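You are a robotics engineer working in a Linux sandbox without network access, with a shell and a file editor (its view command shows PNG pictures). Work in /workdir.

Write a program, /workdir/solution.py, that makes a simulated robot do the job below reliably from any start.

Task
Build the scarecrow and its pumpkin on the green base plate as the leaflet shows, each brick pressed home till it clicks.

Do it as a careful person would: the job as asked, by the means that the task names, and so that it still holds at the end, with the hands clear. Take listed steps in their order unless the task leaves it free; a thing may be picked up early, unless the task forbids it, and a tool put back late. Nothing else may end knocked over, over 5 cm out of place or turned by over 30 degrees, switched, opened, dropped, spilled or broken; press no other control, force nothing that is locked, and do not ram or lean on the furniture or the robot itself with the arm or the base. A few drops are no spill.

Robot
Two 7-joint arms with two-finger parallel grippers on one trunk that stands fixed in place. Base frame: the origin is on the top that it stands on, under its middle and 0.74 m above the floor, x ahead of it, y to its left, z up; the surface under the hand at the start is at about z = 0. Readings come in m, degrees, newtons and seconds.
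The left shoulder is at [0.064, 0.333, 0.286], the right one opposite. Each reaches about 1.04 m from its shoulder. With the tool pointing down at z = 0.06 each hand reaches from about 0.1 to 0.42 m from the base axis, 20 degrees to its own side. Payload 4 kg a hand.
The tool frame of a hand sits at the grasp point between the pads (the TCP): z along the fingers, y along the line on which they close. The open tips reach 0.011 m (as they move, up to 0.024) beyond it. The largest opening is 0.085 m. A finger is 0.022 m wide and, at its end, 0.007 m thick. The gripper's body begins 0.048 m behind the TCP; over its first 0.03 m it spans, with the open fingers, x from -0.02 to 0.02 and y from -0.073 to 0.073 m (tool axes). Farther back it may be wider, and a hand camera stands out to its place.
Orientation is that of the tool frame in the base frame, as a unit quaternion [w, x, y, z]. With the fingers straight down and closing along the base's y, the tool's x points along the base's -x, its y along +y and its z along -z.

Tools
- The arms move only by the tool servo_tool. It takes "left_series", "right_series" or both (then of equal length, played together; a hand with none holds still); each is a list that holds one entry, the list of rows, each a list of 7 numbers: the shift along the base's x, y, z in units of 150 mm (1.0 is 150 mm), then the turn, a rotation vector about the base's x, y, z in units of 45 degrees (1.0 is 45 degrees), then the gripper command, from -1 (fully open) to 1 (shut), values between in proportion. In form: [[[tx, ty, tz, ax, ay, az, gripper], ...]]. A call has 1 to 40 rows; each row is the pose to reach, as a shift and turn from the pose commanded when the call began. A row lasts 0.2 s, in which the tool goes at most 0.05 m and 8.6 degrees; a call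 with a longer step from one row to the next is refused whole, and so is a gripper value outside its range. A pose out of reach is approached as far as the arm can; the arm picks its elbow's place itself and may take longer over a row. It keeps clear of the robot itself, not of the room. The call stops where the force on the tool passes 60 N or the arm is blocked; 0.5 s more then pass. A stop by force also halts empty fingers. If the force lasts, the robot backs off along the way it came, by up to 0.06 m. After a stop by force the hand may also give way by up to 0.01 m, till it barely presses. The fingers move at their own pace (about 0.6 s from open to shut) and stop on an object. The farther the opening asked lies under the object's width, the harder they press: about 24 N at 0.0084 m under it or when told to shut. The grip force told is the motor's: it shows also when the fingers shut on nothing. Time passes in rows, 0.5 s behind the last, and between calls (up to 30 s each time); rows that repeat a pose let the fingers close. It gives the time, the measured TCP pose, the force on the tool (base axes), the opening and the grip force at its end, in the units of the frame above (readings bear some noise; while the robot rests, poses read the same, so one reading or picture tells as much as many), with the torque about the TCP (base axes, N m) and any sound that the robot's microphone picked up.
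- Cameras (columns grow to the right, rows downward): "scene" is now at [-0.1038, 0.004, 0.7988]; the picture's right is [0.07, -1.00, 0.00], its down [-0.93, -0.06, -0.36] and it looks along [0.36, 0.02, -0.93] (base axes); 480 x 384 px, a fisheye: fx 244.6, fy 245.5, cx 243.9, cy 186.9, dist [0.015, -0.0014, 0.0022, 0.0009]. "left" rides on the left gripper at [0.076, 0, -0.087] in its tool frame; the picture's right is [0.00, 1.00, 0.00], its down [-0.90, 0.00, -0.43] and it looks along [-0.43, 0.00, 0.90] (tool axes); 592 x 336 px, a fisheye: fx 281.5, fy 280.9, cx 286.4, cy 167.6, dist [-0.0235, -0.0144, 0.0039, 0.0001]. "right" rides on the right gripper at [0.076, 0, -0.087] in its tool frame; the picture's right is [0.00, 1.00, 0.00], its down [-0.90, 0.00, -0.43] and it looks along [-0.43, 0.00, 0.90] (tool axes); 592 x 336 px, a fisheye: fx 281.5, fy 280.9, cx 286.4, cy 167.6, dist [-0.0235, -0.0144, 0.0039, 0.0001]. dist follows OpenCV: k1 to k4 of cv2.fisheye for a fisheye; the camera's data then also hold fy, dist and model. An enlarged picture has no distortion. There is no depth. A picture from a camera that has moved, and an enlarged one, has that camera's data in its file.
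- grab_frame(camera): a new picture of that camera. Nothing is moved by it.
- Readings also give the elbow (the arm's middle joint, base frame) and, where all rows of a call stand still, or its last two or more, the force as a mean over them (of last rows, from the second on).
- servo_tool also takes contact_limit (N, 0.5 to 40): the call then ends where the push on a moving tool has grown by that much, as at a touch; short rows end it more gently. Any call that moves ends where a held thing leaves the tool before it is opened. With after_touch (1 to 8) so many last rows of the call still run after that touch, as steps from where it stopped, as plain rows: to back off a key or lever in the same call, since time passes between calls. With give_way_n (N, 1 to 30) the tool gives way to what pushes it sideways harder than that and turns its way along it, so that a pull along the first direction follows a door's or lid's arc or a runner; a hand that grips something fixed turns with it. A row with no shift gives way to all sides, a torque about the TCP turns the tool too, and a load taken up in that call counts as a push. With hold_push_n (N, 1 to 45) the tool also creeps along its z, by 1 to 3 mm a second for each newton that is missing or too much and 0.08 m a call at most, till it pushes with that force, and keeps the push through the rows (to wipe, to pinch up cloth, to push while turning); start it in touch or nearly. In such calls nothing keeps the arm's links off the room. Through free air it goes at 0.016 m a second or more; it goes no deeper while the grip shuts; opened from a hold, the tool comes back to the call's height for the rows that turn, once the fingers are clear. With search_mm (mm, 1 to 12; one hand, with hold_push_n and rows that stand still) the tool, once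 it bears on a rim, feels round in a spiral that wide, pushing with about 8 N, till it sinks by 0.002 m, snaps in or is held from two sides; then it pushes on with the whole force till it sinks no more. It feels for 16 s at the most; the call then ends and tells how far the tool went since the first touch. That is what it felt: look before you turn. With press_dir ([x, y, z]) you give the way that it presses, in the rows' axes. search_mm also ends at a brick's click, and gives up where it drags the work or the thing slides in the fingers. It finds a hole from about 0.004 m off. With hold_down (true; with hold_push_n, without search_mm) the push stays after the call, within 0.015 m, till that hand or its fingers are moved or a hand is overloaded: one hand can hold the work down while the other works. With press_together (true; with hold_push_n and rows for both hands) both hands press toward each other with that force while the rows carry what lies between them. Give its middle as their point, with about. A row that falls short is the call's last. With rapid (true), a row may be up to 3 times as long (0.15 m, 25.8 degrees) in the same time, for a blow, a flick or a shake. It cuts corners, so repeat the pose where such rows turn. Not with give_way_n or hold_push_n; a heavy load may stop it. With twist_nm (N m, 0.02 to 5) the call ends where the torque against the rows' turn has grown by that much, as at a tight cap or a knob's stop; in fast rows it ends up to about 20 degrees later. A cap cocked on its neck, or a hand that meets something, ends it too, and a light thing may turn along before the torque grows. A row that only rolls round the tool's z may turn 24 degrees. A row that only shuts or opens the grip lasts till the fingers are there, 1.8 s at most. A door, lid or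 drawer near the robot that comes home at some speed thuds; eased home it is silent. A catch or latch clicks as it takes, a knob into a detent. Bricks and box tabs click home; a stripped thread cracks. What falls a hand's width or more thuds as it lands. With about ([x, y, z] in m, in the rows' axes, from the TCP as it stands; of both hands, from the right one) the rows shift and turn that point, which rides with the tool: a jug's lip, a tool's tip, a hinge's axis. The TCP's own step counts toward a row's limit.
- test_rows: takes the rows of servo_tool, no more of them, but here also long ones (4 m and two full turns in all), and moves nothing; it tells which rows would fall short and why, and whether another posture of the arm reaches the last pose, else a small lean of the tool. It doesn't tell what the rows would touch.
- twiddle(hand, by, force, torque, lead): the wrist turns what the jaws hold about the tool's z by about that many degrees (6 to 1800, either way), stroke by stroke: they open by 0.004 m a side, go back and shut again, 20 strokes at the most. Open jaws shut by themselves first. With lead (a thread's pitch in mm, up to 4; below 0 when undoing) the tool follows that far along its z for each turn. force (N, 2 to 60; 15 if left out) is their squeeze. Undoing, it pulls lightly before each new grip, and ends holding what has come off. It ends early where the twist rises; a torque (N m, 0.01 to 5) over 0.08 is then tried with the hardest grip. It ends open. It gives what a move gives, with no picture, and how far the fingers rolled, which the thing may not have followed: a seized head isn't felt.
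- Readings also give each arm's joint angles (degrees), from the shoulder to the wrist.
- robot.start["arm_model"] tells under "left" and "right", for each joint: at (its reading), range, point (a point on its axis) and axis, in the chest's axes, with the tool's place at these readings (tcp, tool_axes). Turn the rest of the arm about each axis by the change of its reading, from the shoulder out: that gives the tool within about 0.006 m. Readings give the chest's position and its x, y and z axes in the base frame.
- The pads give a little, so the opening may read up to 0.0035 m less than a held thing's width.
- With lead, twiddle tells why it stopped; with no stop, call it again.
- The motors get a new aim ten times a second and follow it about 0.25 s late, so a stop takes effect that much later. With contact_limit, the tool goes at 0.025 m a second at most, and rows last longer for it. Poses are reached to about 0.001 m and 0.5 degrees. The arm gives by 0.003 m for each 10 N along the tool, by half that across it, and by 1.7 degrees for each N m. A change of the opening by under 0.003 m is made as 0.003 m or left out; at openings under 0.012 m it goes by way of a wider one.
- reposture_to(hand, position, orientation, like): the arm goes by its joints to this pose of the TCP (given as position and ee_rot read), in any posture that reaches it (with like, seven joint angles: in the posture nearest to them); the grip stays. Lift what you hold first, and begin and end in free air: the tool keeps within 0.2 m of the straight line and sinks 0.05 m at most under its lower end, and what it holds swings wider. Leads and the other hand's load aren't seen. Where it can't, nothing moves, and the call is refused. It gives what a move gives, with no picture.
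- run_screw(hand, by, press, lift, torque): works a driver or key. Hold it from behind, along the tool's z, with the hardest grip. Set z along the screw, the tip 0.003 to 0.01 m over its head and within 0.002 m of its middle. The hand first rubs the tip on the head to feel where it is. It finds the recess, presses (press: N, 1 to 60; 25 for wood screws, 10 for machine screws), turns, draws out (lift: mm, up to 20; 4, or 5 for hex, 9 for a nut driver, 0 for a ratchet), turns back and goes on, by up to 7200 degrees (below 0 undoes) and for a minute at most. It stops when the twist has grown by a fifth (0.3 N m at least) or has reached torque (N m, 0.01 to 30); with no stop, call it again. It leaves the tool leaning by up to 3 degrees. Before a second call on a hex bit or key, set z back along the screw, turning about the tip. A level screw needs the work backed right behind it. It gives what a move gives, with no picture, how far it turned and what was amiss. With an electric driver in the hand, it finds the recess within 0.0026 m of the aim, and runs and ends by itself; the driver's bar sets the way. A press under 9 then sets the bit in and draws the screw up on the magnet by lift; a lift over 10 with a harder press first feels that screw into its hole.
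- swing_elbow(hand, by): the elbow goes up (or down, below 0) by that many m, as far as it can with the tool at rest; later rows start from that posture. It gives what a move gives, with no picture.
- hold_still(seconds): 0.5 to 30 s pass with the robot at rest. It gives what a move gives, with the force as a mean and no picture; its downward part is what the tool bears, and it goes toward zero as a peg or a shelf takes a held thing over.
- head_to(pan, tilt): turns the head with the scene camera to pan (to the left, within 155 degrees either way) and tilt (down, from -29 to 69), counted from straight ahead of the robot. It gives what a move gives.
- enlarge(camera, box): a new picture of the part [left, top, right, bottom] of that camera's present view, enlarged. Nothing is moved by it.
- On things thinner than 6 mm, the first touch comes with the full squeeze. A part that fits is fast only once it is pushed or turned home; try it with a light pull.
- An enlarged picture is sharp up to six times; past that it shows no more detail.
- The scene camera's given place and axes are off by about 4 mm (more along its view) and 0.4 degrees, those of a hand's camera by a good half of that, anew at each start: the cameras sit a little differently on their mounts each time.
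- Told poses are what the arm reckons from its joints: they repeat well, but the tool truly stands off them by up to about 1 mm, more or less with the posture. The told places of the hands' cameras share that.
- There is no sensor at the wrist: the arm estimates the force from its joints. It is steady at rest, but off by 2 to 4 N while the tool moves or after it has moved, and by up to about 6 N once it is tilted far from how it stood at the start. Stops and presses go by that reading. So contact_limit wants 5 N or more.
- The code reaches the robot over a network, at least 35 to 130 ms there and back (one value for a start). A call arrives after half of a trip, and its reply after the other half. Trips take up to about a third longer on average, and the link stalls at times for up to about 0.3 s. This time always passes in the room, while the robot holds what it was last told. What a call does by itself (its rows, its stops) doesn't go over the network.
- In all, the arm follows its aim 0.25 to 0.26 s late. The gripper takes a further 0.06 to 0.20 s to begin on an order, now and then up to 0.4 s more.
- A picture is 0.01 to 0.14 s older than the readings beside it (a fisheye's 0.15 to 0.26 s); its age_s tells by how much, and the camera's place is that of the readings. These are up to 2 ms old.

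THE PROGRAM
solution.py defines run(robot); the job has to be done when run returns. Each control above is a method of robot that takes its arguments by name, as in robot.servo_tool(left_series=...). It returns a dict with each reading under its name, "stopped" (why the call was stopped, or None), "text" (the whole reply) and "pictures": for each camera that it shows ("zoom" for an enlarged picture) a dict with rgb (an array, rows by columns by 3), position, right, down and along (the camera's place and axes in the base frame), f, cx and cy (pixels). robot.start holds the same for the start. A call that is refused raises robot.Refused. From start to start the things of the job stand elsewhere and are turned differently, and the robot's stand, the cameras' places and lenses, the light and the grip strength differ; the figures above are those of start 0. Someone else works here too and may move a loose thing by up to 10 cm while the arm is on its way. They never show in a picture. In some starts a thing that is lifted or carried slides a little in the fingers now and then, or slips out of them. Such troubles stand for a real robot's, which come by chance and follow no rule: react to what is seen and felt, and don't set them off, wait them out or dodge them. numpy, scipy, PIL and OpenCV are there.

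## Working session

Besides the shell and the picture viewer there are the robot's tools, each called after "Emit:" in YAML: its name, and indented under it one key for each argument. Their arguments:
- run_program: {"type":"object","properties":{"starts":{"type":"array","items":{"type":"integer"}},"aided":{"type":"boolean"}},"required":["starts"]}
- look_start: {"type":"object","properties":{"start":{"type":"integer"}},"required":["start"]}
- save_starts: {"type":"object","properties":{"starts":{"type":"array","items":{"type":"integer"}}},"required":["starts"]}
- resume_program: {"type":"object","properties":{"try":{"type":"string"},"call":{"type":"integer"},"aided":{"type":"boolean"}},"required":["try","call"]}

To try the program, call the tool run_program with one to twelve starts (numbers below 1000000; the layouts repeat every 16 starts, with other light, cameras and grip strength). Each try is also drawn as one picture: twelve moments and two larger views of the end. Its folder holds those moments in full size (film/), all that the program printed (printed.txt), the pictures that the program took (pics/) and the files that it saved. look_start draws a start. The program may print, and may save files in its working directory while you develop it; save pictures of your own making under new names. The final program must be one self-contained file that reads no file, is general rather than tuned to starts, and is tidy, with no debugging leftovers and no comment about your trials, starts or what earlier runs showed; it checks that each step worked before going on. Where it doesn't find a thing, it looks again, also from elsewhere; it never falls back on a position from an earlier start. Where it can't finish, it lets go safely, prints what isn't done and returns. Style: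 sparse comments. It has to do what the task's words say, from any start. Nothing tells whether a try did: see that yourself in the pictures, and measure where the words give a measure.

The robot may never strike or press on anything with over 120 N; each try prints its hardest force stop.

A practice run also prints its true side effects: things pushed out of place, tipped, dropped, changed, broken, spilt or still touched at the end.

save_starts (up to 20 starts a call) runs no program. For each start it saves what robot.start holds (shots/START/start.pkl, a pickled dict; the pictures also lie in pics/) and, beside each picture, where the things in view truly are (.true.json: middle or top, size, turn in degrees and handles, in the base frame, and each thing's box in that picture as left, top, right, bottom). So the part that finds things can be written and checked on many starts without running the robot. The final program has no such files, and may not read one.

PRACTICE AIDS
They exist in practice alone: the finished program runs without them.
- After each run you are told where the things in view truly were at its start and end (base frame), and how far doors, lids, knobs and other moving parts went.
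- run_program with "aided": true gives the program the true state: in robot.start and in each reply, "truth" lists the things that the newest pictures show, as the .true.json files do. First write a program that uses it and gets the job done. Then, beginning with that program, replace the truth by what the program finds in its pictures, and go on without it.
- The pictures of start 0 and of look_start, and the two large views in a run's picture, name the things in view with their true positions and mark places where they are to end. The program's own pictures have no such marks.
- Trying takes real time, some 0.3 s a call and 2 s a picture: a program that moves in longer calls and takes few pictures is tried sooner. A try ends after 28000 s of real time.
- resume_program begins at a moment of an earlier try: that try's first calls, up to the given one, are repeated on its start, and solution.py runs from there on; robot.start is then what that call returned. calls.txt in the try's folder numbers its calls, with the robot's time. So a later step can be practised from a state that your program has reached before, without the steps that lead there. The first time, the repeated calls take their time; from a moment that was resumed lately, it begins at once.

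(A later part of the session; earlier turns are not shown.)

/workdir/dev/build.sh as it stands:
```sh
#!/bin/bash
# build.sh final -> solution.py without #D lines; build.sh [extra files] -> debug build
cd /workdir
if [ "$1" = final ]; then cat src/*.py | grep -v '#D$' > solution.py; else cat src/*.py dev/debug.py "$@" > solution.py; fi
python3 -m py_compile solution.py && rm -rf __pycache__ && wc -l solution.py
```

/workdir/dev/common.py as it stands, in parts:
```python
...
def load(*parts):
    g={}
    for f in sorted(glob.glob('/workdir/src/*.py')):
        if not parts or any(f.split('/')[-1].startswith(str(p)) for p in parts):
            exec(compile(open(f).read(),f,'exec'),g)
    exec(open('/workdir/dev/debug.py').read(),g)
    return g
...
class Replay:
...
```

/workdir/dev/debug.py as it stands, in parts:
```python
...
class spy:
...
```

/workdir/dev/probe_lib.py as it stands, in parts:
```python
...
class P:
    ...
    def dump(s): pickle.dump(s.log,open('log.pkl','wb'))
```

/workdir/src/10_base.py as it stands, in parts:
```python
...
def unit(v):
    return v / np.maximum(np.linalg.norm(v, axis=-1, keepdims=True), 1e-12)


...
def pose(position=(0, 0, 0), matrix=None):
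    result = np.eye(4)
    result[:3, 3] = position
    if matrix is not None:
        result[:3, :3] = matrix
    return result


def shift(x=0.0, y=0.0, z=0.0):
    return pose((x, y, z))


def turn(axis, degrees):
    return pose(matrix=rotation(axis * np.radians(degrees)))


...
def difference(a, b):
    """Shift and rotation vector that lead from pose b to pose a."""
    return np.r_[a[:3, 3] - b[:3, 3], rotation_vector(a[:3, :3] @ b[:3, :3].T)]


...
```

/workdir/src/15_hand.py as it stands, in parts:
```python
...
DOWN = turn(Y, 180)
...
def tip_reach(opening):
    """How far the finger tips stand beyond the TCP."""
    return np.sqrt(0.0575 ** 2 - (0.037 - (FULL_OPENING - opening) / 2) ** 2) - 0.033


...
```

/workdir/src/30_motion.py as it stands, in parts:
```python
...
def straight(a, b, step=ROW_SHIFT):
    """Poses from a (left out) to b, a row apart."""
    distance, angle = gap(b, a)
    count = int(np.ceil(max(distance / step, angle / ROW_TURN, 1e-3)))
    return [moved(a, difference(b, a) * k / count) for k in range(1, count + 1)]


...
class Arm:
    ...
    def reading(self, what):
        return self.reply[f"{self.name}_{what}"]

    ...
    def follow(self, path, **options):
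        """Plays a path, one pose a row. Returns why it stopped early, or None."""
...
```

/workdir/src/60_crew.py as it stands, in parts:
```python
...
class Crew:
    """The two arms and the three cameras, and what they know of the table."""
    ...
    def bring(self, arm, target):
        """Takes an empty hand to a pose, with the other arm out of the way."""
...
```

Emit:
run_program:
  starts: [0]

```text
start 0: the program ran to its end; ended at 990 s after 539 calls; force stops 0; side effects: none; picture: runs/014_start0/film.png
truly, at the start (base frame, m): green base plate middle [0.351, -0.178, 0.014], turned -174.0 degrees; brown two-by-three brick middle [0.233, -0.381, 0.021], turned 104.0 degrees; brown two-by-three brick middle [0.226, -0.291, 0.021], turned -56.0 degrees; blue two-by-two brick middle [0.396, 0.022, 0.021], turned -100.0 degrees; blue two-by-two brick middle [0.384, 0.23, 0.012], turned -83.0 degrees; blue two-by-six brick middle [0.445, 0.142, 0.019], turned -166.0 degrees; red two-by-four brick middle [0.383, -0.345, 0.021], turned -71.0 degrees; red two-by-eight brick middle [0.31, 0.052, 0.021], turned 90.0 degrees; yellow two-by-two brick middle [0.391, -0.082, 0.021], turned -18.0 degrees; yellow two-by-two brick middle [0.055, 0.152, 0.012], turned -172.0 degrees; orange round brick middle [0.168, 0.063, 0.012], turned -134.0 degrees; black two-by-four building plate middle [0.328, -0.451, 0.014], turned -5.0 degrees; black two-by-two brick middle [0.233, -0.484, 0.012], turned 165.0 degrees; orange round brick middle [0.104, 0.071, 0.012], turned 96.0 degrees; scarecrow leaflet middle [0.583, -0.144, 0.133], turned -100.0 degrees; brick play board middle [0.325, -0.13, 0.005], turned -90.0 degrees
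truly, at the end (base frame, m): green base plate middle [0.349, -0.175, 0.014], turned -175.0 degrees; brown two-by-three brick middle [0.318, -0.186, 0.027], turned 95.0 degrees; brown two-by-three brick middle [0.382, -0.18, 0.027], turned -85.0 degrees; blue two-by-two brick middle [0.319, -0.194, 0.047], turned -85.0 degrees; blue two-by-two brick middle [0.383, -0.188, 0.047], turned -85.0 degrees; blue two-by-six brick middle [0.351, -0.192, 0.066], turned -175.0 degrees; red two-by-four brick middle [0.351, -0.193, 0.085], turned 5.0 degrees; red two-by-eight brick middle [0.351, -0.194, 0.105], turned 5.0 degrees; yellow two-by-two brick middle [0.304, -0.199, 0.124], turned 5.0 degrees; yellow two-by-two brick middle [0.399, -0.19, 0.124], turned -175.0 degrees; orange round brick middle [0.351, -0.195, 0.124], turned -175.0 degrees; black two-by-four building plate middle [0.351, -0.195, 0.136], turned 5.0 degrees; black two-by-two brick middle [0.352, -0.196, 0.149], turned -175.0 degrees; orange round brick middle [0.346, -0.143, 0.027], turned -174.0 degrees
slid [0.20 0.10] plate [0.40 0.20] sup [0.86 0.80] 0.90 [0.84 0.82]
#477 882s   sight miss [-0.55 -0.20 7.48 0.05 0.05 -0.34] slid [0.30 0.20] plate [0.40 0.10] sup [0.87 0.78] 0.89 [0.82 0.88]
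#479 887s     > 21 F [-2.50 4.80 21] z 158.80 w 31.60 []
#480 887s   sight miss [0.92 0.08 3.62 0.92 0.26 0.11] slid [0.80 1.50] plate [0.50 0.30] sup [0.86 0.79] 0.88 [0.83 0.88]
#482 892s     > 21 F [-1.50 5.20 22] z 158.40 w 31.60 []
#483 892s   sight miss [0.92 -0.00 3.67 0.53 0.31 0.17] slid [0.30 0.70] plate [0.10 0.10] sup [0.87 0.76] 0.89 [0.80 0.87]
#484 893s     >  F [1.70 0.60 10] z 153.50 w 31.60 ['heard: click']
#485 896s     > 21 F [0.20 5.40 21] z 153.50 w 31.60 []
#486 896s   sight miss [-0.32 -0.08 -0.50 0.09 0.23 -0.14] slid [1.00 0.20] plate [0.20 0.20] sup [0.87 0.80] 0.89 [0.82 0.89]
#488 900s   clicks 1
#488 900s plan left black 2x2 brick [234 -479 15] -> hat cost 0.56 tilt 38.01 w 47
#494 911s   seen [-2.62 -7.30 -5.71] z -3.88 lean 13.09 merit 1.75
#494 911s plan left black 2x2 brick [232 -486 9.52] -> hat cost 1.54 tilt 38.00 w 47
#502 922s structure 1 [0.59 0.62] 0.53
#502 922s   sight miss [-1.87 -0.62 44 0.67 3.64 0.17] slid [1.10 4.10] plate [1.30 0.60] sup [0.80 0.36] 0.51 [0.59 0.62]
#504 924s   sight miss [0.35 -0.05 9.46 0.87 0.02 0.02] slid [0.50 0.50] plate [1.10 0.10] sup [0.75 0.36] 0.48 [0.69 0.65]
#506 928s     > 21 F [-3.70 3.90 20] z 169.50 w 31.60 []
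#507 928s   sight miss [0.53 0.14 2.48 0.17 6.60 -0.18] slid [2.10 7.50] plate [1.00 0.20] sup [0.90 0.58] 0.60 [0.82 0.80]
#509 931s   clicks 0
#511 933s     >  F [-1.30 4.00 14] z 185.10 w 0.00 ['heard: click']
#512 936s     > 30 F [-4.40 7.10 29] z 184.70 w 0.00 ['heard: pop']
#513 939s     > 44 F [-6.90 8.00 44] z 184.90 w 0.00 ['heard: pop']
#515 941s plan left orange round brick [103 73 9.60] -> pumpkin cost 1.27 tilt 25.00 w 47
#521 953s   seen [1.63 -2.04 0.62] z 0.60 lean 0.09 merit 1.81
#521 953s plan left orange round brick [104 71 10] -> pumpkin cost 1.28 tilt 24.99 w 47
#529 963s   sight miss [-3.07 0.26 167 -0.24 1.83 -0.07] slid [1.30 0.40] plate [1.60 1.80] sup [0.67 0.92] 0.59 [0.75 0.64]
#531 966s structure 7 [0.77 0.45] 0.15
#531 966s   sight miss [1.51 0.15 10 0.45 -2.73 -0.34] slid [0.80 0.20] plate [2.70 2.90] sup [0.61 0.67] 0.51 [0.77 0.45]
#533 973s     > 21 F [-3.80 6.10 20] z 47.50 w 31.60 ['heard: click']
#534 973s   sight miss [-0.75 -0.06 -0.40 -0.17 0.04 0.30] slid [0.20 0.70] plate [0.50 0.40] sup [0.53 0.65] 0.48 [0.75 0.62]
#536 977s   clicks 1
```

View /workdir/runs/014_start0/film.png

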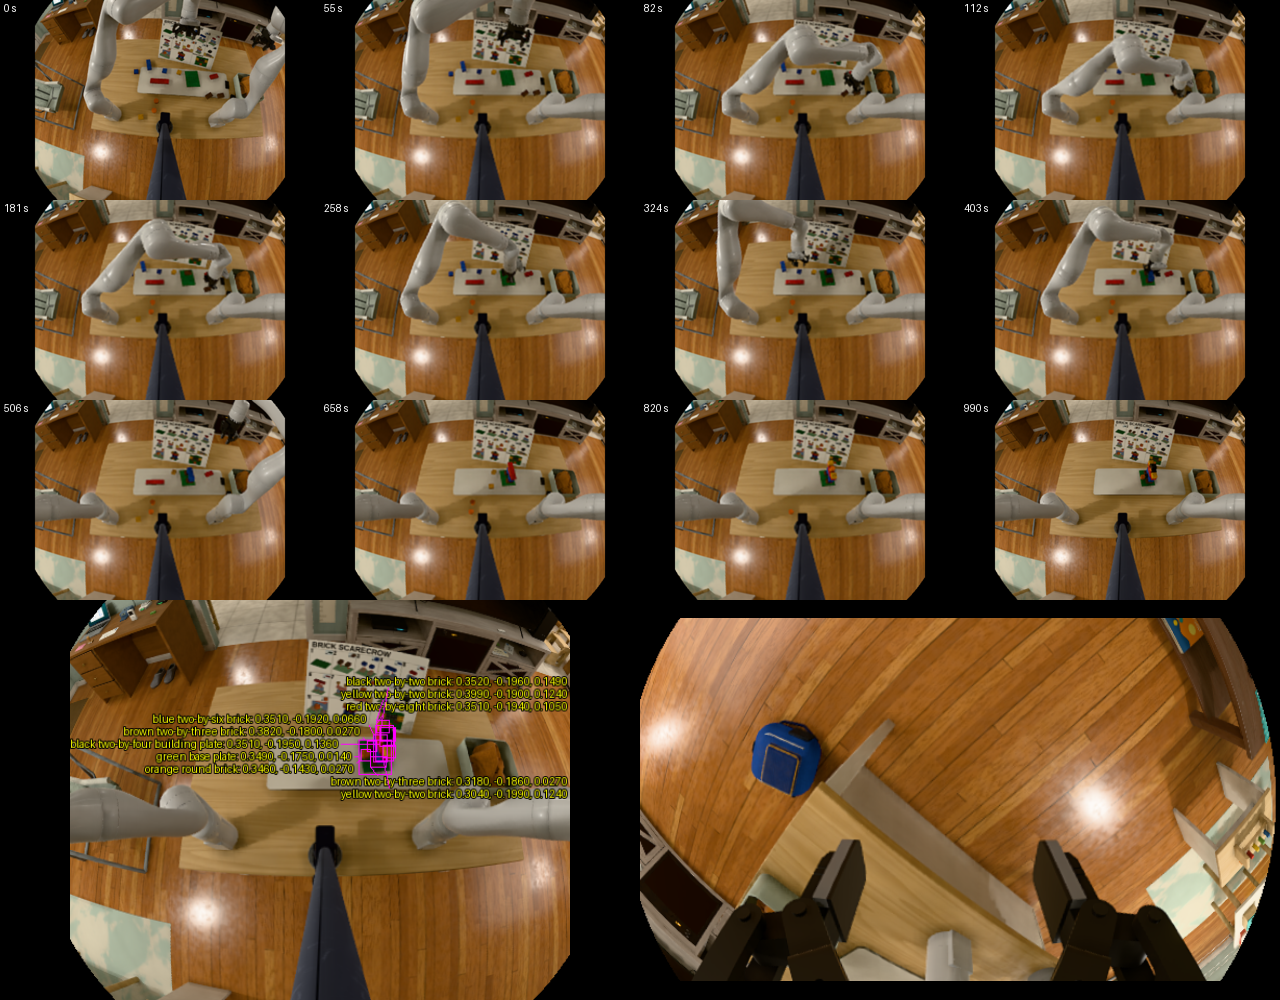

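```bash
cd /workdir && grep -v -E 'board|leaflet|^#[0-9]+ [0-9]+s bin' runs/014_start0/printed.txt | head -130 | sed -E 's/^#([0-9]+) [0-9]+s +/\1 /; s/brick //; s/sight miss//' | cut -c1-150
```

```text
17 plate [355 -182 15] 6.22
17 13 blue 2x6 450,140 7 0.87; red 2x8 312,49 0 0.86; blue 2x2 406,19 0 0.85; orange round 106,69 0 0.82; brown 2x3 231,-296 1 0.80; blue 2x2 391,230 
17 facing [np.float64(1.7), np.float64(1.4)]
17 plan left brown 2x3 [231 -297 21] -> left boot cost 0.61 tilt 0.95 w 47
21 structure 2 [0.92 0.96] 1.00
27 structure 2 [0.80 0.96] 1.00
27 calibration left [0.02 0.90 1.21] [0.10 -0.18 -0.09] worst 0.63 [0.92 0.96] [0.80 0.96] [166 154 129]
27 plan left brown 2x3 [227 -293 21] -> left boot cost 0.15 tilt 0.95 w 47
33 seen [-1.20 1.17 -0.89] z 10.50 lean 0.13 merit 1.89
33 plan left brown 2x3 [226 -292 20] -> left boot cost 0.17 tilt 0.13 w 47
41  [-0.97 1.04 43 0.20 -0.42 0.09] slid [2.00 0.30] plate [0.70 0.20] sup [0.89 0.67] 0.70 [0.86 0.90]
43  [-0.06 -0.56 8.07 0.05 -0.24 -0.52] slid [0.10 0.20] plate [0.40 0.10] sup [0.83 0.65] 0.68 [0.77 0.86]
45 > 21 F [-3.70 8.90 22] z 46.60 w 31.60 ['heard: click']
46  [0.15 0.08 0.49 0.10 -0.14 0.10] slid [0.40 0.30] plate [0.40 0.10] sup [0.87 0.64] 0.63 [0.78 0.85]
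48 clicks 1
48 plan left brown 2x3 [235 -384 21] -> right boot cost 0.74 tilt 17.74 w 47
54 seen [-1.72 3.68 -2.85] z 8.40 lean 0.41 merit 1.94
54 plan left brown 2x3 [233 -381 18] -> right boot cost 0.76 tilt 18.24 w 47
61 >  F [-0.90 0.30 1.40] z 96.20 w 0.00 ['stopped in row 6 (left hand): the held thing left the tool; the commanded pose is now the measured one']
61 !! the left arm stopped: stopped in row 6 (left hand): the held thing left the tool; the commanded pose is now the measured one
74 plate [351 -179 16] -173.83
74 12 blue 2x6 446,144 7 0.87; red 2x8 308,53 0 0.87; blue 2x2 399,23 0 0.85; orange round 102,72 0 0.82; blue 2x2 385,233 0 0.79; yellow 2x2 394,-81 
74 plan left brown 2x3 [263 -318 19] -> right boot cost 0.81 tilt 10.00 w 47
78 seen [-1.84 2.89 -0.10] z 8.83 lean 0.16 merit 1.95
78 plan left brown 2x3 [261 -315 18] -> right boot cost 0.42 tilt 9.84 w 47
83 >  F [0.10 1.20 -0.60] z 89.50 w 0.00 ['stopped in row 3 (left hand): the held thing left the tool; the commanded pose is now the measured one']
83 !! the left arm stopped: stopped in row 3 (left hand): the held thing left the tool; the commanded pose is now the measured one
96 plate [351 -179 16] -173.83
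96 12 blue 2x6 446,144 7 0.87; red 2x8 308,53 0 0.86; blue 2x2 399,23 0 0.84; orange round 103,73 0 0.82; blue 2x2 387,234 0 0.79; yellow 2x2 394,-81 
96 plan left brown 2x3 [260 -317 19] -> right boot cost 0.83 tilt 10.00 w 47
100 seen [-1.71 2.42 -0.28] z 8.65 lean 0.16 merit 1.95
100 plan left brown 2x3 [258 -314 18] -> right boot cost 0.43 tilt 9.84 w 47
108  [-0.15 -0.32 49 -0.42 -0.40 0.02] slid [0.60 0.40] plate [0.50 0.30] sup [0.90 0.81] 0.67 [0.86 0.86]
110  [-0.26 0.26 7.88 0.17 0.62 0.02] slid [0.30 0.30] plate [0.50 0.30] sup [0.84 0.88] 0.68 [0.91 0.81]
112 > 21 F [-2.40 7.10 21] z 50.70 w 31.60 []
113  [1.33 0.53 4.28 -0.00 0.45 -0.08] slid [0.20 0.90] plate [0.60 0.10] sup [0.82 0.85] 0.64 [0.91 0.80]
115 > 21 F [-2.80 4.80 23] z 50.50 w 31.60 []
116  [1.33 0.55 4.22 0.00 0.46 -0.15] slid [0.20 0.90] plate [0.30 0.10] sup [0.83 0.87] 0.65 [0.89 0.84]
118 > 21 F [-0.90 1.80 20] z 50.30 w 31.60 []
119  [1.14 0.52 4.27 -0.01 0.46 -0.13] slid [0.20 0.40] plate [0.50 0.00] sup [0.83 0.86] 0.65 [0.87 0.82]
121 > 21 F [-0.80 2.00 21] z 50.10 w 31.60 []
122  [0.78 0.39 4.25 -0.03 0.38 0.10] slid [0.20 1.00] plate [0.30 0.00] sup [0.83 0.88] 0.65 [0.80 0.82]
124 > 21 F [-1.00 5.40 21] z 46.00 w 31.60 ['heard: click']
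126 clicks 1
126 plan left blue 2x2 [388 234 9.60] -> left leg cost 0.01 tilt 0.00 w 47
132 seen [-3.18 -4.83 0.40] z 0.28 lean 0.33 merit 1.94
132 plan left blue 2x2 [385 229 10] -> left leg cost 0.04 tilt 0.33 w 47
140  [-1.89 0.15 45 0.19 -0.25 -0.24] slid [0.20 0.50] plate [1.30 0.30] sup [0.95 0.65] 0.89 [0.85 0.85]
142  [0.48 -0.09 7.69 -0.09 -0.31 -0.18] slid [0.00 0.10] plate [0.40 0.10] sup [0.92 0.61] 0.88 [0.84 0.82]
144 > 21 F [-4.40 7.20 20] z 64.60 w 31.60 ['heard: click']
145  [-0.37 -0.14 -0.34 -0.35 -0.48 -0.02] slid [0.20 0.30] plate [0.30 0.20] sup [0.86 0.58] 0.85 [0.81 0.83]
147 clicks 1
147 plan left blue 2x2 [400 24 19] -> right leg cost 0.04 tilt 0.00 w 47
153 seen [-2.90 -2.32 0.57] z 9.48 lean 0.24 merit 1.91
153 plan left blue 2x2 [397 21 19] -> right leg cost 0.08 tilt 0.24 w 47
161  [0.53 0.49 49 -0.30 0.36 -0.16] slid [0.80 0.30] plate [0.50 0.20] sup [0.83 0.77] 0.79 [0.87 0.86]
163  [0.02 -0.58 7.59 0.13 -0.37 0.21] slid [0.20 0.20] plate [0.10 0.20] sup [0.86 0.78] 0.79 [0.79 0.83]
165 > 21 F [-2.70 4.90 22] z 68.20 w 31.60 []
166  [-0.54 2.01 4.33 -0.40 0.36 0.24] slid [0.30 0.80] plate [0.60 0.10] sup [0.85 0.77] 0.79 [0.78 0.82]
168 > 21 F [-3.10 2.30 22] z 68.00 w 31.60 []
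169  [-0.53 1.89 4.21 -0.66 0.15 -0.18] slid [0.10 0.80] plate [0.50 0.20] sup [0.84 0.78] 0.78 [0.81 0.78]
171 > 21 F [-2.20 1.30 22] z 67.70 w 32.00 []
172  [-0.51 1.87 4.27 -0.63 0.14 -0.21] slid [0.30 0.60] plate [0.40 0.00] sup [0.85 0.80] 0.80 [0.80 0.79]
173 >  F [0.50 -0.10 14] z 63.70 w 32.00 ['heard: click']
174 > 21 F [-0.70 2.50 21] z 63.60 w 32.00 []
175  [-0.17 0.06 0.26 0.03 0.32 0.13] slid [0.20 0.40] plate [1.70 0.10] sup [0.84 0.77] 0.88 [0.82 0.80]
177 clicks 1
177 plan left blue 2x6 [447 145 21] -> hips cost 0.03 tilt 7.14 w 47
183 seen [-1.32 -3.47 -3.70] z 0.66 lean 8.05 merit 1.91
183 plan left blue 2x6 [445 141 17] -> hips cost 0.06 tilt 8.05 w 47
191  [0.71 1.01 45 0.03 0.29 -0.20] slid [0.30 0.30] plate [0.50 0.30] sup [0.86 0.81] 0.83 [0.87 0.91]
193  [-0.36 0.11 7.85 -0.13 -0.22 0.34] slid [0.00 0.10] plate [0.30 0.10] sup [0.85 0.85] 0.82 [0.86 0.90]
195 > 21 F [-4.90 6.60 22] z 86.80 w 31.60 []
196  [0.00 0.20 2.77 0.03 -0.20 -0.04] slid [0.10 0.00] plate [0.40 0.10] sup [0.85 0.88] 0.82 [0.86 0.89]
198 > 21 F [-4.20 5.80 21] z 86.70 w 31.60 []
199  [0.02 0.22 2.76 0.27 -0.15 -0.04] slid [0.10 0.50] plate [0.30 0.10] sup [0.84 0.86] 0.81 [0.84 0.89]
201 > 21 F [-4.20 6.00 21] z 86.60 w 31.60 []
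202  [0.01 0.17 2.68 -0.06 -0.08 -0.04] slid [0.00 0.10] plate [0.30 0.10] sup [0.84 0.87] 0.81 [0.84 0.90]
204 > 21 F [-4.00 4.40 20] z 86.60 w 31.60 []
205  [0.02 0.17 2.63 0.03 -0.10 -0.05] slid [0.00 0.10] plate [0.50 0.00] sup [0.84 0.87] 0.82 [0.83 0.90]
207 > 21 F [-2.90 4.10 20] z 86.50 w 31.60 []
209 clicks 0
212 > 30 F [-6.60 11 31] z 102.00 w 0.00 []
213 > 44 F [-9.30 16 44] z 101.80 w 0.00 []
215 >  F [1.40 8.50 29] z 100.90 w 0.00 ['heard: click']
216 > 30 F [2.40 8.30 29] z 100.90 w 0.00 []
217 > 44 F [0.10 12 43] z 100.90 w 0.00 []
219 plan right red 2x4 [385 -347 19] -> chest cost 0.63 tilt 0.00 w 47
232 calibration right [0.11 -0.81 3.53] [-0.08 -0.03 -0.01] worst 0.71 [0.77 0.83] [0.74 0.84] [132 119 99]
232 plan right red 2x4 [385 -347 19] -> chest cost 0.23 tilt 0.00 w 47
238 seen [-1.46 0.77 -0.29] z 8.65 lean 0.11 merit 1.89
238 plan right red 2x4 [383 -346 18] -> chest cost 0.24 tilt 0.11 w 47
243 >  F [-1.00 1.10 -0.80] z 88.90 w 0.00 ['stopped in row 3 (right hand): the held thing left the tool; the commanded pose is now the measured one']
243 !! the right arm stopped: stopped in row 3 (right hand): the held thing left the tool; the commanded pose is now the measured one
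256 plate [350 -177 15] -174.01
256 8 red 2x8 308,51 0 0.86; orange round 102,72 0 0.82; yellow 2x2 394,-82 0 0.77; orange round 167,64 0 0.74; red 2x4 385,-349 0 0.74; yellow 2x2 54
256 plan right red 2x4 [386 -349 19] -> chest cost 0.62 tilt 0.00 w 47
260 seen [-2.02 1.88 -0.12] z 8.79 lean 0.15 merit 1.89
260 plan right red 2x4 [384 -347 18] -> chest cost 0.23 tilt 0.15 w 47
268  [-1.00 0.36 45 0.06 0.06 -0.20] slid [0.80 0.40] plate [0.30 0.10] sup [0.88 0.85] 0.91 [0.81 0.90]
270  [0.29 -0.34 7.89 -0.17 -0.19 0.14] slid [0.30 0.20] plate [0.50 0.00] sup [0.84 0.85] 0.90 [0.84 0.82]
272 > 21 F [-5.30 -0.50 22] z 106.00 w 31.60 []
273  [0.22 0.02 3.10 -0.14 0.20 0.02] slid [0.00 0.10] plate [0.30 0.40] sup [0.84 0.86] 0.87 [0.83 0.82]
275 > 21 F [-5.00 -1.00 22] z 106.00 w 31.60 []
276  [0.15 0.01 3.01 -0.18 0.27 0.01] slid [0.10 0.10] plate [0.30 0.10] sup [0.85 0.85] 0.90 [0.83 0.82]
278 > 21 F [-4.90 -1.20 21] z 105.90 w 31.60 []
279  [0.21 -0.03 3.08 0.10 -0.11 -0.03] slid [0.20 0.20] plate [0.10 0.00] sup [0.85 0.86] 0.90 [0.84 0.81]
281 > 21 F [-3.00 -1.50 20] z 105.70 w 31.60 []
282  [0.20 -0.01 3.02 0.16 -0.11 -0.07] slid [0.00 0.10] plate [0.20 0.10] sup [0.85 0.86] 0.91 [0.84 0.81]
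284 > 21 F [-2.90 -1.80 22] z 105.60 w 31.60 []
286 clicks 0
289 > 30 F [-6.10 -1.60 30] z 120.40 w 0.00 []
290 > 44 F [-7.20 -4.00 45] z 120.20 w 0.00 ['heard: click']
292 plan right red 2x8 [309 52 19] -> arms cost 0.25 tilt 0.00 w 47
298 seen [2.53 -0.18 0.50] z 9.42 lean 0.06 merit 1.91
298 plan right red 2x8 [311 52 19] -> arms cost 0.26 tilt 0.06 w 47
307  [-0.48 1.82 44 -0.55 -0.14 -0.55] slid [0.80 0.30] plate [0.90 0.80] sup [0.85 0.85] 0.90 [0.94 0.92]
309  [0.22 0.40 7.01 -0.84 -0.46 0.26] slid [0.10 0.10] plate [0.60 0.60] sup [0.84 0.84] 0.89 [0.92 0.89]
311 > 21 F [-3.10 -3.40 19] z 126.10 w 31.60 []
312  [-0.34 -1.08 3.96 -0.09 -0.24 0.22] slid [0.40 1.30] plate [0.60 0.70] sup [0.88 0.82] 0.91 [0.89 0.91]
314 > 21 F [-3.30 -1.10 22] z 126.10 w 31.60 []
315  [0.27 -0.71 3.89 -0.27 -0.30 -0.15] slid [0.10 0.30] plate [0.20 0.10] sup [0.88 0.82] 0.91 [0.88 0.93]
317 > 21 F [-5.70 -0.90 20] z 126.00 w 31.60 []
318  [0.48 -0.01 4.00 -0.03 -0.21 -0.01] slid [0.10 0.20] plate [0.30 0.10] sup [0.86 0.82] 0.90 [0.87 0.92]
320 > 21 F [-5.80 -0.60 22] z 125.90 w 31.60 []
321  [0.41 -0.09 3.94 -0.07 -0.20 -0.06] slid [0.10 0.10] plate [0.10 0.00] sup [0.87 0.83] 0.91 [0.86 0.93]
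323 > 21 F [-5.60 -1.60 20] z 125.90 w 31.60 []
325 clicks 0
328 > 30 F [-6.50 -3.80 30] z 143.60 w 0.00 []
329 > 44 F [-6.30 -3.30 44] z 139.50 w 0.00 ['heard: click, pop, pop']
```

```bash
cd /workdir && grep -v -E 'board|leaflet|^#[0-9]+ [0-9]+s bin' runs/014_start0/printed.txt | tail -n +131 | head -62 | sed -E 's/^#([0-9]+) [0-9]+s +/\1 /; s/brick //; s/sight miss//' | cut -c1-130; python3 - <<'E'
import sys; sys.path.insert(0,'/workdir/dev')
from common import *
r=Replay('014_start0')
print(r.log[329][2]['text'][:1500]); print({k:v for k,v in r.log[329][2].items() if k.startswith('right') is False and k.startswith('left') is False and k!='text'})
E
```

```text
330 >  F [-1.30 0.90 -3.00] z 150.90 w 0.00 ['heard: click, click']
331 plan right yellow 2x2 [54 154 9.60] -> left hand cost 0.01 tilt 0.00 w 47
337 seen [1.04 -1.48 0.78] z 0.69 lean 0.27 merit 1.89
337 plan right yellow 2x2 [55 153 10] -> left hand cost 0.02 tilt 0.27 w 47
344 >  F [-2.50 2.00 0.40] z 186.20 w 0.00 ['heard: thud', 'stopped in row 14 (right hand): the held thing left the tool; the comm
344 !! the right arm stopped: stopped in row 14 (right hand): the held thing left the tool; the commanded pose is now the measured
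357 plate [350 -177 15] -174.24
357 6 orange round 102,72 0 0.82; yellow 2x2 395,-82 0 0.75; orange round 167,64 0 0.74; yellow 2x2 283,-60 0 0.74; black 2x4 plat
357 plan left yellow 2x2 [284 -61 19] -> left hand cost 0.40 tilt 0.00 w 47
361 seen [-5.45 0.47 0.54] z 9.52 lean 0.04 merit 1.93
361 plan left yellow 2x2 [278 -60 19] -> left hand cost 0.02 tilt 0.04 w 47
369  [0.52 0.76 45 -0.55 -0.22 -0.17] slid [0.20 0.60] plate [1.60 0.40] sup [0.95 0.73] 0.93 [0.78 0.82]
371  [0.27 0.31 7.87 -0.06 0.22 -0.16] slid [0.10 0.10] plate [0.10 0.00] sup [0.93 0.75] 0.92 [0.74 0.80]
373 > 21 F [-2.40 6.20 22] z 144.90 w 31.60 []
374  [-0.46 -0.81 3.99 0.44 0.04 0.27] slid [0.30 1.10] plate [0.10 0.40] sup [0.91 0.72] 0.88 [0.76 0.79]
376 > 21 F [-1.30 4.10 21] z 144.60 w 31.60 []
377  [-0.56 -0.82 3.97 0.61 -0.13 -0.04] slid [0.20 0.70] plate [0.30 0.00] sup [0.93 0.69] 0.89 [0.76 0.78]
379 > 21 F [-0.30 4.00 21] z 144.40 w 31.60 []
380  [-0.55 -0.91 3.97 0.50 -0.02 0.16] slid [0.30 0.50] plate [0.20 0.00] sup [0.93 0.70] 0.90 [0.77 0.81]
382 > 21 F [1.90 1.50 22] z 144.10 w 32.00 []
383  [-0.57 -0.80 3.98 0.53 -0.03 -0.02] slid [0.30 0.70] plate [0.30 0.00] sup [0.94 0.66] 0.90 [0.76 0.79]
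384 >  F [2.20 1.10 13] z 140.40 w 32.00 ['heard: click']
385 > 21 F [0.60 3.60 20] z 140.30 w 32.00 []
387 clicks 1
387 plan left yellow 2x2 [395 -82 19] -> right hand cost 0.07 tilt 0.00 w 47
393 seen [-2.97 -0.89 0.57] z 9.42 lean 0.39 merit 1.87
393 plan left yellow 2x2 [392 -83 19] -> right hand cost 0.09 tilt 0.39 w 47
401  [-0.57 2.36 49 -1.07 0.05 -0.00] slid [0.10 0.50] plate [1.60 0.30] sup [0.86 0.74] 0.81 [0.90 0.86]
403  [-0.17 -0.80 7.57 0.21 -0.03 -0.12] slid [0.00 0.30] plate [0.20 0.10] sup [0.81 0.71] 0.86 [0.86 0.88]
405 > 21 F [-3.00 5.50 21] z 145.50 w 31.60 []
406  [-0.02 1.20 4.27 -0.28 -0.28 -0.05] slid [0.30 1.00] plate [0.40 0.20] sup [0.85 0.66] 0.86 [0.82 0.86]
408 > 21 F [-2.60 2.00 22] z 145.20 w 31.60 []
409  [-0.16 1.31 4.15 -0.37 0.17 -0.02] slid [0.20 0.50] plate [0.20 0.10] sup [0.85 0.76] 0.88 [0.79 0.86]
411 > 21 F [-1.20 0.00 21] z 145.10 w 31.60 []
412  [-0.07 1.24 4.23 -0.39 -0.19 -0.06] slid [0.20 0.50] plate [0.40 0.10] sup [0.88 0.69] 0.86 [0.80 0.85]
413 >  F [0.20 -0.60 14] z 141.00 w 31.60 ['heard: click']
414 > 21 F [-0.70 0.00 20] z 140.80 w 31.60 []
415  [-0.00 -0.18 0.08 -0.14 0.31 0.08] slid [0.10 0.30] plate [0.30 0.10] sup [0.81 0.75] 0.86 [0.78 0.89]
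417 clicks 1
417 plan left orange round [168 65 9.60] -> head cost 0.22 tilt 0.00 w 47
423 seen [0.40 -1.77 1.15] z 1.05 lean 0.37 merit 1.84
423 plan left orange round [168 63 11] -> head cost 0.23 tilt 0.37 w 47
432  [-1.66 -0.65 47 0.19 -0.25 -0.06] slid [1.60 0.30] plate [0.60 0.10] sup [0.65 0.79] 0.80 [0.81 0.83]
434  [-0.12 -0.26 7.21 -0.26 -0.05 0.35] slid [0.10 0.20] plate [0.40 0.00] sup [0.65 0.72] 0.78 [0.78 0.74]
436 > 21 F [-2.60 4.10 21] z 142.50 w 31.60 ['heard: click']
437  [-0.38 -0.01 -0.54 -0.06 0.24 0.07] slid [0.20 0.50] plate [0.70 0.50] sup [0.59 0.72] 0.76 [0.78 0.74]
439 clicks 1
439 plan right black 2x4 plate [335 -459 9.31] -> [361 -20 15] cost 3.00 tilt 9.30 w 79
448 seen [-5.81 6.93 2.78] z 8.58 lean 0.60 merit 1.85
448 plan right black 2x4 plate [329 -452 12] -> [361 -20 15] cost 0.84 tilt 0.60 w 79
460 plan left black 2x4 plate [361 -20 12] -> brim cost 0.42 tilt 0.00 w 47
467 seen [-0.52 -0.94 0.40] z 9.06 lean 0.78 merit 1.90
467 plan left black 2x4 plate [360 -21 13] -> brim cost 0.03 tilt 0.78 w 47
475  [0.39 -0.67 44 0.56 -0.14 -0.32] slid [0.20 0.10] plate [0.40 0.20] sup [0.86 0.80] 0.90 [0.84 0.82]
477  [-0.55 -0.20 7.48 0.05 0.05 -0.34] slid [0.30 0.20] plate [0.40 0.10] sup [0.87 0.78] 0.89 [0.82 0.88]
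479 > 21 F [-2.50 4.80 21] z 158.80 w 31.60 []
480  [0.92 0.08 3.62 0.92 0.26 0.11] slid [0.80 1.50] plate [0.50 0.30] sup [0.86 0.79] 0.88 [0.83 0.88]
482 > 21 F [-1.50 5.20 22] z 158.40 w 31.60 []
483  [0.92 -0.00 3.67 0.53 0.31 0.17] slid [0.30 0.70] plate [0.10 0.10] sup [0.87 0.76] 0.89 [0.80 0.87]
484 >  F [1.70 0.60 10] z 153.50 w 31.60 ['heard: click']
485 > 21 F [0.20 5.40 21] z 153.50 w 31.60 []
486  [-0.32 -0.08 -0.50 0.09 0.23 -0.14] slid [1.00 0.20] plate [0.20 0.20] sup [0.87 0.80] 0.89 [0.82 0.89]
time: 622.5
left_position: [-0.2935, 0.6839, 0.3498]
left_ee_rot: [0.0, 0.384, 0.924, -0.002]
left_wrist_force: [-0.3, 0.0, -1.6]
left_mean force: [-0.22, 0.01, -1.65]
left_wrist_torque: [-0.03, 0.1, 0.19]
left_width: 0.0
left_grasp_force: 19.3
left_joint angles: [-134.7, 26.2, 0.6, 64.4, -0.1, 89.4, 0.3]
left_elbow: [-0.0751, 0.4579, 0.663]
right_position: [0.35, -0.1896, 0.1395]
right_ee_rot: [0.013, -0.052, 0.998, -0.013]
right_wrist_force: [-6.3, -3.3, 44.1]
right_mean force: [-6.53, -3.77, 41.84]
right_wrist_torque: [-0.04, 0.07, 0.15]
right_width: 0.0
right_grasp_force: 19.6
right_joint angles: [-22.1, 35.5, -71.2, 122.4, 45.4, 54.5, 110.3]
right_elbow: [0.2779, -0.4289, 0.632]
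right joints allow a turn about the tool's z of: [360.0, -100.0]
chest position: [0.0001, 0.0002, 0.2858]
chest axes: [[1.0, 0.0, 0.0005], [0.0, 1.0, -0.0003], [-0.0005, 0.0003, 1.0]]
head pan, tilt: [0.0, 68.5]
heard: click, pop, pop
{'stopped': None, 'time': 622.5, 'chest position': [0.0001, 0.0002, 0.2858], 'chest axes': [[1.0, 0.0, 0.0005], [0.0, 1.0, -0.0003], [-0.0005, 0.0003, 1.0]], 'head pan, tilt': [0.0, 68.5], 'heard': 'click, pop, pop', 'pictures': {}}
```

```bash
cd /workdir && export OMP_NUM_THREADS=1 OPENBLAS_NUM_THREADS=1 && cat > /tmp/an.py <<'E'
import sys; sys.path.insert(0,'/workdir/dev')
from common import *
g=load(); globals().update(g); np.set_printoptions(suppress=True,precision=2,linewidth=200)
r=Replay('014_start0')
A={h:Arm(r,h) for h in('left','right')}
def tool(n,h): A[h].reply=r.log[n][2]; return A[h].tool
for n,h in ((45,'left'),(112,'left'),(144,'left'),(165,'left'),(195,'left'),(272,'right'),(311,'right'),(373,'left'),(405,'left'),(436,'left'),(479,'left')):
    t0,t1,t2=tool(n-3,h),tool(n-1,h),tool(n,h)
    row=np.array(r.log[n-1][1][h+'_series'][0][-1][:6])*np.repeat([150,45],3)
    k=np.repeat([1e3,57.3],3); out=unit((t0[:3,3]-A[h].chain.shoulder)*[1,1,0]); M=np.array([out,np.cross(Z,out),Z])
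    d1=difference(t1,t0)*k; d2=difference(t2,t1)*k
    print(n,h[0],'asked',M@row[:3],'got',M@d1[:3],'rot err',d1[3:]-row[3:],' press',M@d2[:3],M@d2[3:],'F',M@np.array(r.log[n][2][h+'_wrist_force']), 'F0',M@np.array(r.log[n-1][2][h+'_wrist_force']))
E
python3 /tmp/an.py
```

```text
45 l asked [ 0.46  0.45 -2.87] got [ 0.33  0.15 -2.9 ] rot err [ 0.26 -0.22  0.38]  press [ 0.69  0.16 -5.  ] [-0.08 -0.14 -0.24] F [-9.5  1.6 21.9] F0 [-1.44  0.9  -0.2 ]
112 l asked [-0.12 -0.14 -2.71] got [ 0.45  0.22 -2.6 ] rot err [ 0.07 -0.22 -0.06]  press [ 0.89 -0.22 -1.6 ] [-0.07 -0.41 -0.16] F [-7.42  1.04 21.4 ] F0 [-0.76  0.72  0.8 ]
144 l asked [ 0.3  -0.19 -2.49] got [ 0.25 -0.16 -2.2 ] rot err [ 0.23  0.02 -0.18]  press [ 0.25 -0.16 -5.8 ] [ 0.03 -0.11  0.  ] F [-8.44  0.08 20.  ] F0 [0.68 0.52 0.1 ]
165 l asked [ 0.56 -0.39 -2.39] got [ 0.99 -0.71 -2.3 ] rot err [-0.14 -0.1   0.21]  press [ 1.47  0.27 -1.2 ] [ 0.17 -0.2   0.  ] F [-5.59 -0.25 21.5 ] F0 [-0.17 -1.25  0.6 ]
195 l asked [-0.33 -0.37 -2.65] got [-0.46 -0.2  -2.7 ] rot err [ 0.1   0.23 -0.24]  press [ 0.76 -0.08 -2.2 ] [-0.1  -0.21 -0.  ] F [-8.15 -1.04 22.  ] F0 [-0.45  0.02 -0.1 ]
272 r asked [-0.11  0.29 -2.69] got [ 0.13  0.27 -2.2 ] rot err [-0.18  0.25 -0.21]  press [ 0.5  -0.12 -2.6 ] [-0.04 -0.11 -0.11] F [-5.02  1.78 21.6 ] F0 [-0.32  1.69  0.  ]
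311 r asked [ 0.25  0.93 -1.81] got [ 0.43  0.9  -2.3 ] rot err [ 0.15 -0.41  0.26]  press [ 0.53  0.19 -1.8 ] [-0.15 -0.06  0.01] F [-4.26 -1.74 19.2 ] F0 [-2.1  -0.22 -0.3 ]
373 l asked [ 0.47  0.13 -2.67] got [ 0.77  0.45 -2.6 ] rot err [ 0.27 -0.05  0.25]  press [ 1.08  0.01 -1.9 ] [ 0.01 -0.47  0.  ] F [-6.5  1.4 21.7] F0 [ 0.25  0.2  -1.  ]
405 l asked [ 0.81 -0.46 -2.37] got [ 1.37 -0.85 -1.7 ] rot err [-0.21 -0.11 -0.12]  press [ 1.08 -0.28 -2.2 ] [-0.02 -0.36  0.  ] F [-6.25 -0.41 21.2 ] F0 [-0.16 -0.59  0.3 ]
436 l asked [-0.17 -0.06 -2.01] got [-0.73 -0.28 -1.6 ] rot err [ 0.21  0.24 -0.14]  press [ 0.85  0.1  -6.7 ] [-0.22 -0.44  0.  ] F [-4.85 -0.28 20.9 ] F0 [1.44 0.12 0.2 ]
479 l asked [ 0.03  0.56 -2.28] got [-0.11  1.66 -2.  ] rot err [0.15 0.06 0.12]  press [ 1.41 -0.55 -2.8 ] [ 0.06 -0.41 -0.12] F [-5.41  0.14 20.8 ] F0 [ 0.33 -0.64  0.  ]
```

```bash
cd /workdir && cat > dev/probe_stiff.py <<'E'
def run(robot):
    import pickle
    c=Crew(spy(robot)); out=[]
    g=globals(); g['note_reply']=lambda *a:None
    def rec(tag,arm): out.append((tag,arm.name,arm.aim.copy(),arm.tool,arm.joints,np.array(arm.reading('wrist_force')),np.array(arm.reading('wrist_torque'))))
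    for name,p,yaw in ((0,(0.36,-0.10),0),(0,(0.30,0.15),90),(1,(0.30,-0.10),0)):
        arm=c.arms[name]; arm.opening=0
        T=shift(*p,0.06)@turn(Z,yaw)@DOWN
        c.bring(arm,T); rec('free',arm)
        if p[1]<0:
            for d in (X*.3,X*.3,X*.3,X*.3,-X*.3,-X*.3,-X*.3,-X*.3,Y*.5,Y*.5,-Y*.5,-Y*.5):
                t=pose(d*1e-3)@arm.aim; arm.follow([t,t]); rec('step',arm)
            arm.follow([arm.aim]*15); rec('wait',arm)
            for d in (X*0,X*.5,X*.5,Y*.5,Y*.5,-X*.5,-X*.5,-Y*.5,-Y*.5):
                t=pose(d*1e-3)@arm.aim; up=shift(z=.006)@t; arm.follow([up,up]+straight(up,t,.002)+[t]); rec('hop',arm)
        low=shift(z=0.009+tip_reach(0)+0.002-arm.aim[2,3])@arm.aim
        arm.follow(straight(arm.aim,low,.01)+[low]); rec('low',arm)
        for d in ((0,0,-6),(0,0,-10),(0,0,-14),(3,0,-14),(-3,0,-14),(0,0,-14),(0,3,-14),(0,-3,-14),(0,0,-14),(0,0,-18),(0,0,-8),(0,0,4)):
            t=pose(np.array(d)*1e-3)@low; arm.follow(straight(arm.aim,t,.002)+[t,t]); rec('press',arm)
        arm.follow(straight(arm.aim,T))
    pickle.dump(out,open('stiff.pkl','wb'))
E
dev/build.sh dev/probe_stiff.py
```

```text
1890 solution.py
```

Emit:
run_program:
  starts: [0]
  aided: true

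```text
start 0: the program ran to its end; ended at 182 s after 105 calls; force stops 0; side effects: none; picture: runs/015_start0/film.png
truly, at the start (base frame, m): green base plate middle [0.351, -0.178, 0.014], turned -174.0 degrees; brown two-by-three brick middle [0.233, -0.381, 0.021], turned 104.0 degrees; brown two-by-three brick middle [0.226, -0.291, 0.021], turned -56.0 degrees; blue two-by-two brick middle [0.396, 0.022, 0.021], turned -100.0 degrees; blue two-by-two brick middle [0.384, 0.23, 0.012], turned -83.0 degrees; blue two-by-six brick middle [0.445, 0.142, 0.019], turned -166.0 degrees; red two-by-four brick middle [0.383, -0.345, 0.021], turned -71.0 degrees; red two-by-eight brick middle [0.31, 0.052, 0.021], turned 90.0 degrees; yellow two-by-two brick middle [0.391, -0.082, 0.021], turned -18.0 degrees; yellow two-by-two brick middle [0.055, 0.152, 0.012], turned -172.0 degrees; orange round brick middle [0.168, 0.063, 0.012], turned -134.0 degrees; black two-by-four building plate middle [0.328, -0.451, 0.014], turned -5.0 degrees; black two-by-two brick middle [0.233, -0.484, 0.012], turned 165.0 degrees; orange round brick middle [0.104, 0.071, 0.012], turned 96.0 degrees; scarecrow leaflet middle [0.583, -0.144, 0.133], turned -100.0 degrees; brick play board middle [0.325, -0.13, 0.005], turned -90.0 degrees
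truly, at the end (base frame, m): green base plate middle [0.351, -0.178, 0.014], turned -174.0 degrees; brown two-by-three brick middle [0.233, -0.381, 0.021], turned 104.0 degrees; brown two-by-three brick middle [0.226, -0.291, 0.021], turned -56.0 degrees; blue two-by-two brick middle [0.396, 0.022, 0.021], turned -100.0 degrees; blue two-by-two brick middle [0.384, 0.23, 0.012], turned -83.0 degrees; blue two-by-six brick middle [0.445, 0.142, 0.019], turned -166.0 degrees; red two-by-four brick middle [0.383, -0.345, 0.021], turned -71.0 degrees; red two-by-eight brick middle [0.31, 0.052, 0.021], turned 90.0 degrees; yellow two-by-two brick middle [0.391, -0.082, 0.021], turned -18.0 degrees; yellow two-by-two brick middle [0.055, 0.152, 0.012], turned -172.0 degrees; orange round brick middle [0.168, 0.063, 0.012], turned -134.0 degrees; black two-by-four building plate middle [0.328, -0.451, 0.014], turned -5.0 degrees; black two-by-two brick middle [0.233, -0.484, 0.012], turned 165.0 degrees; orange round brick middle [0.104, 0.071, 0.012], turned 96.0 degrees; brick play board middle [0.325, -0.13, 0.005], turned -90.0 degrees; scarecrow leaflet middle [0.583, -0.144, 0.133], turned -100.0 degrees
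```

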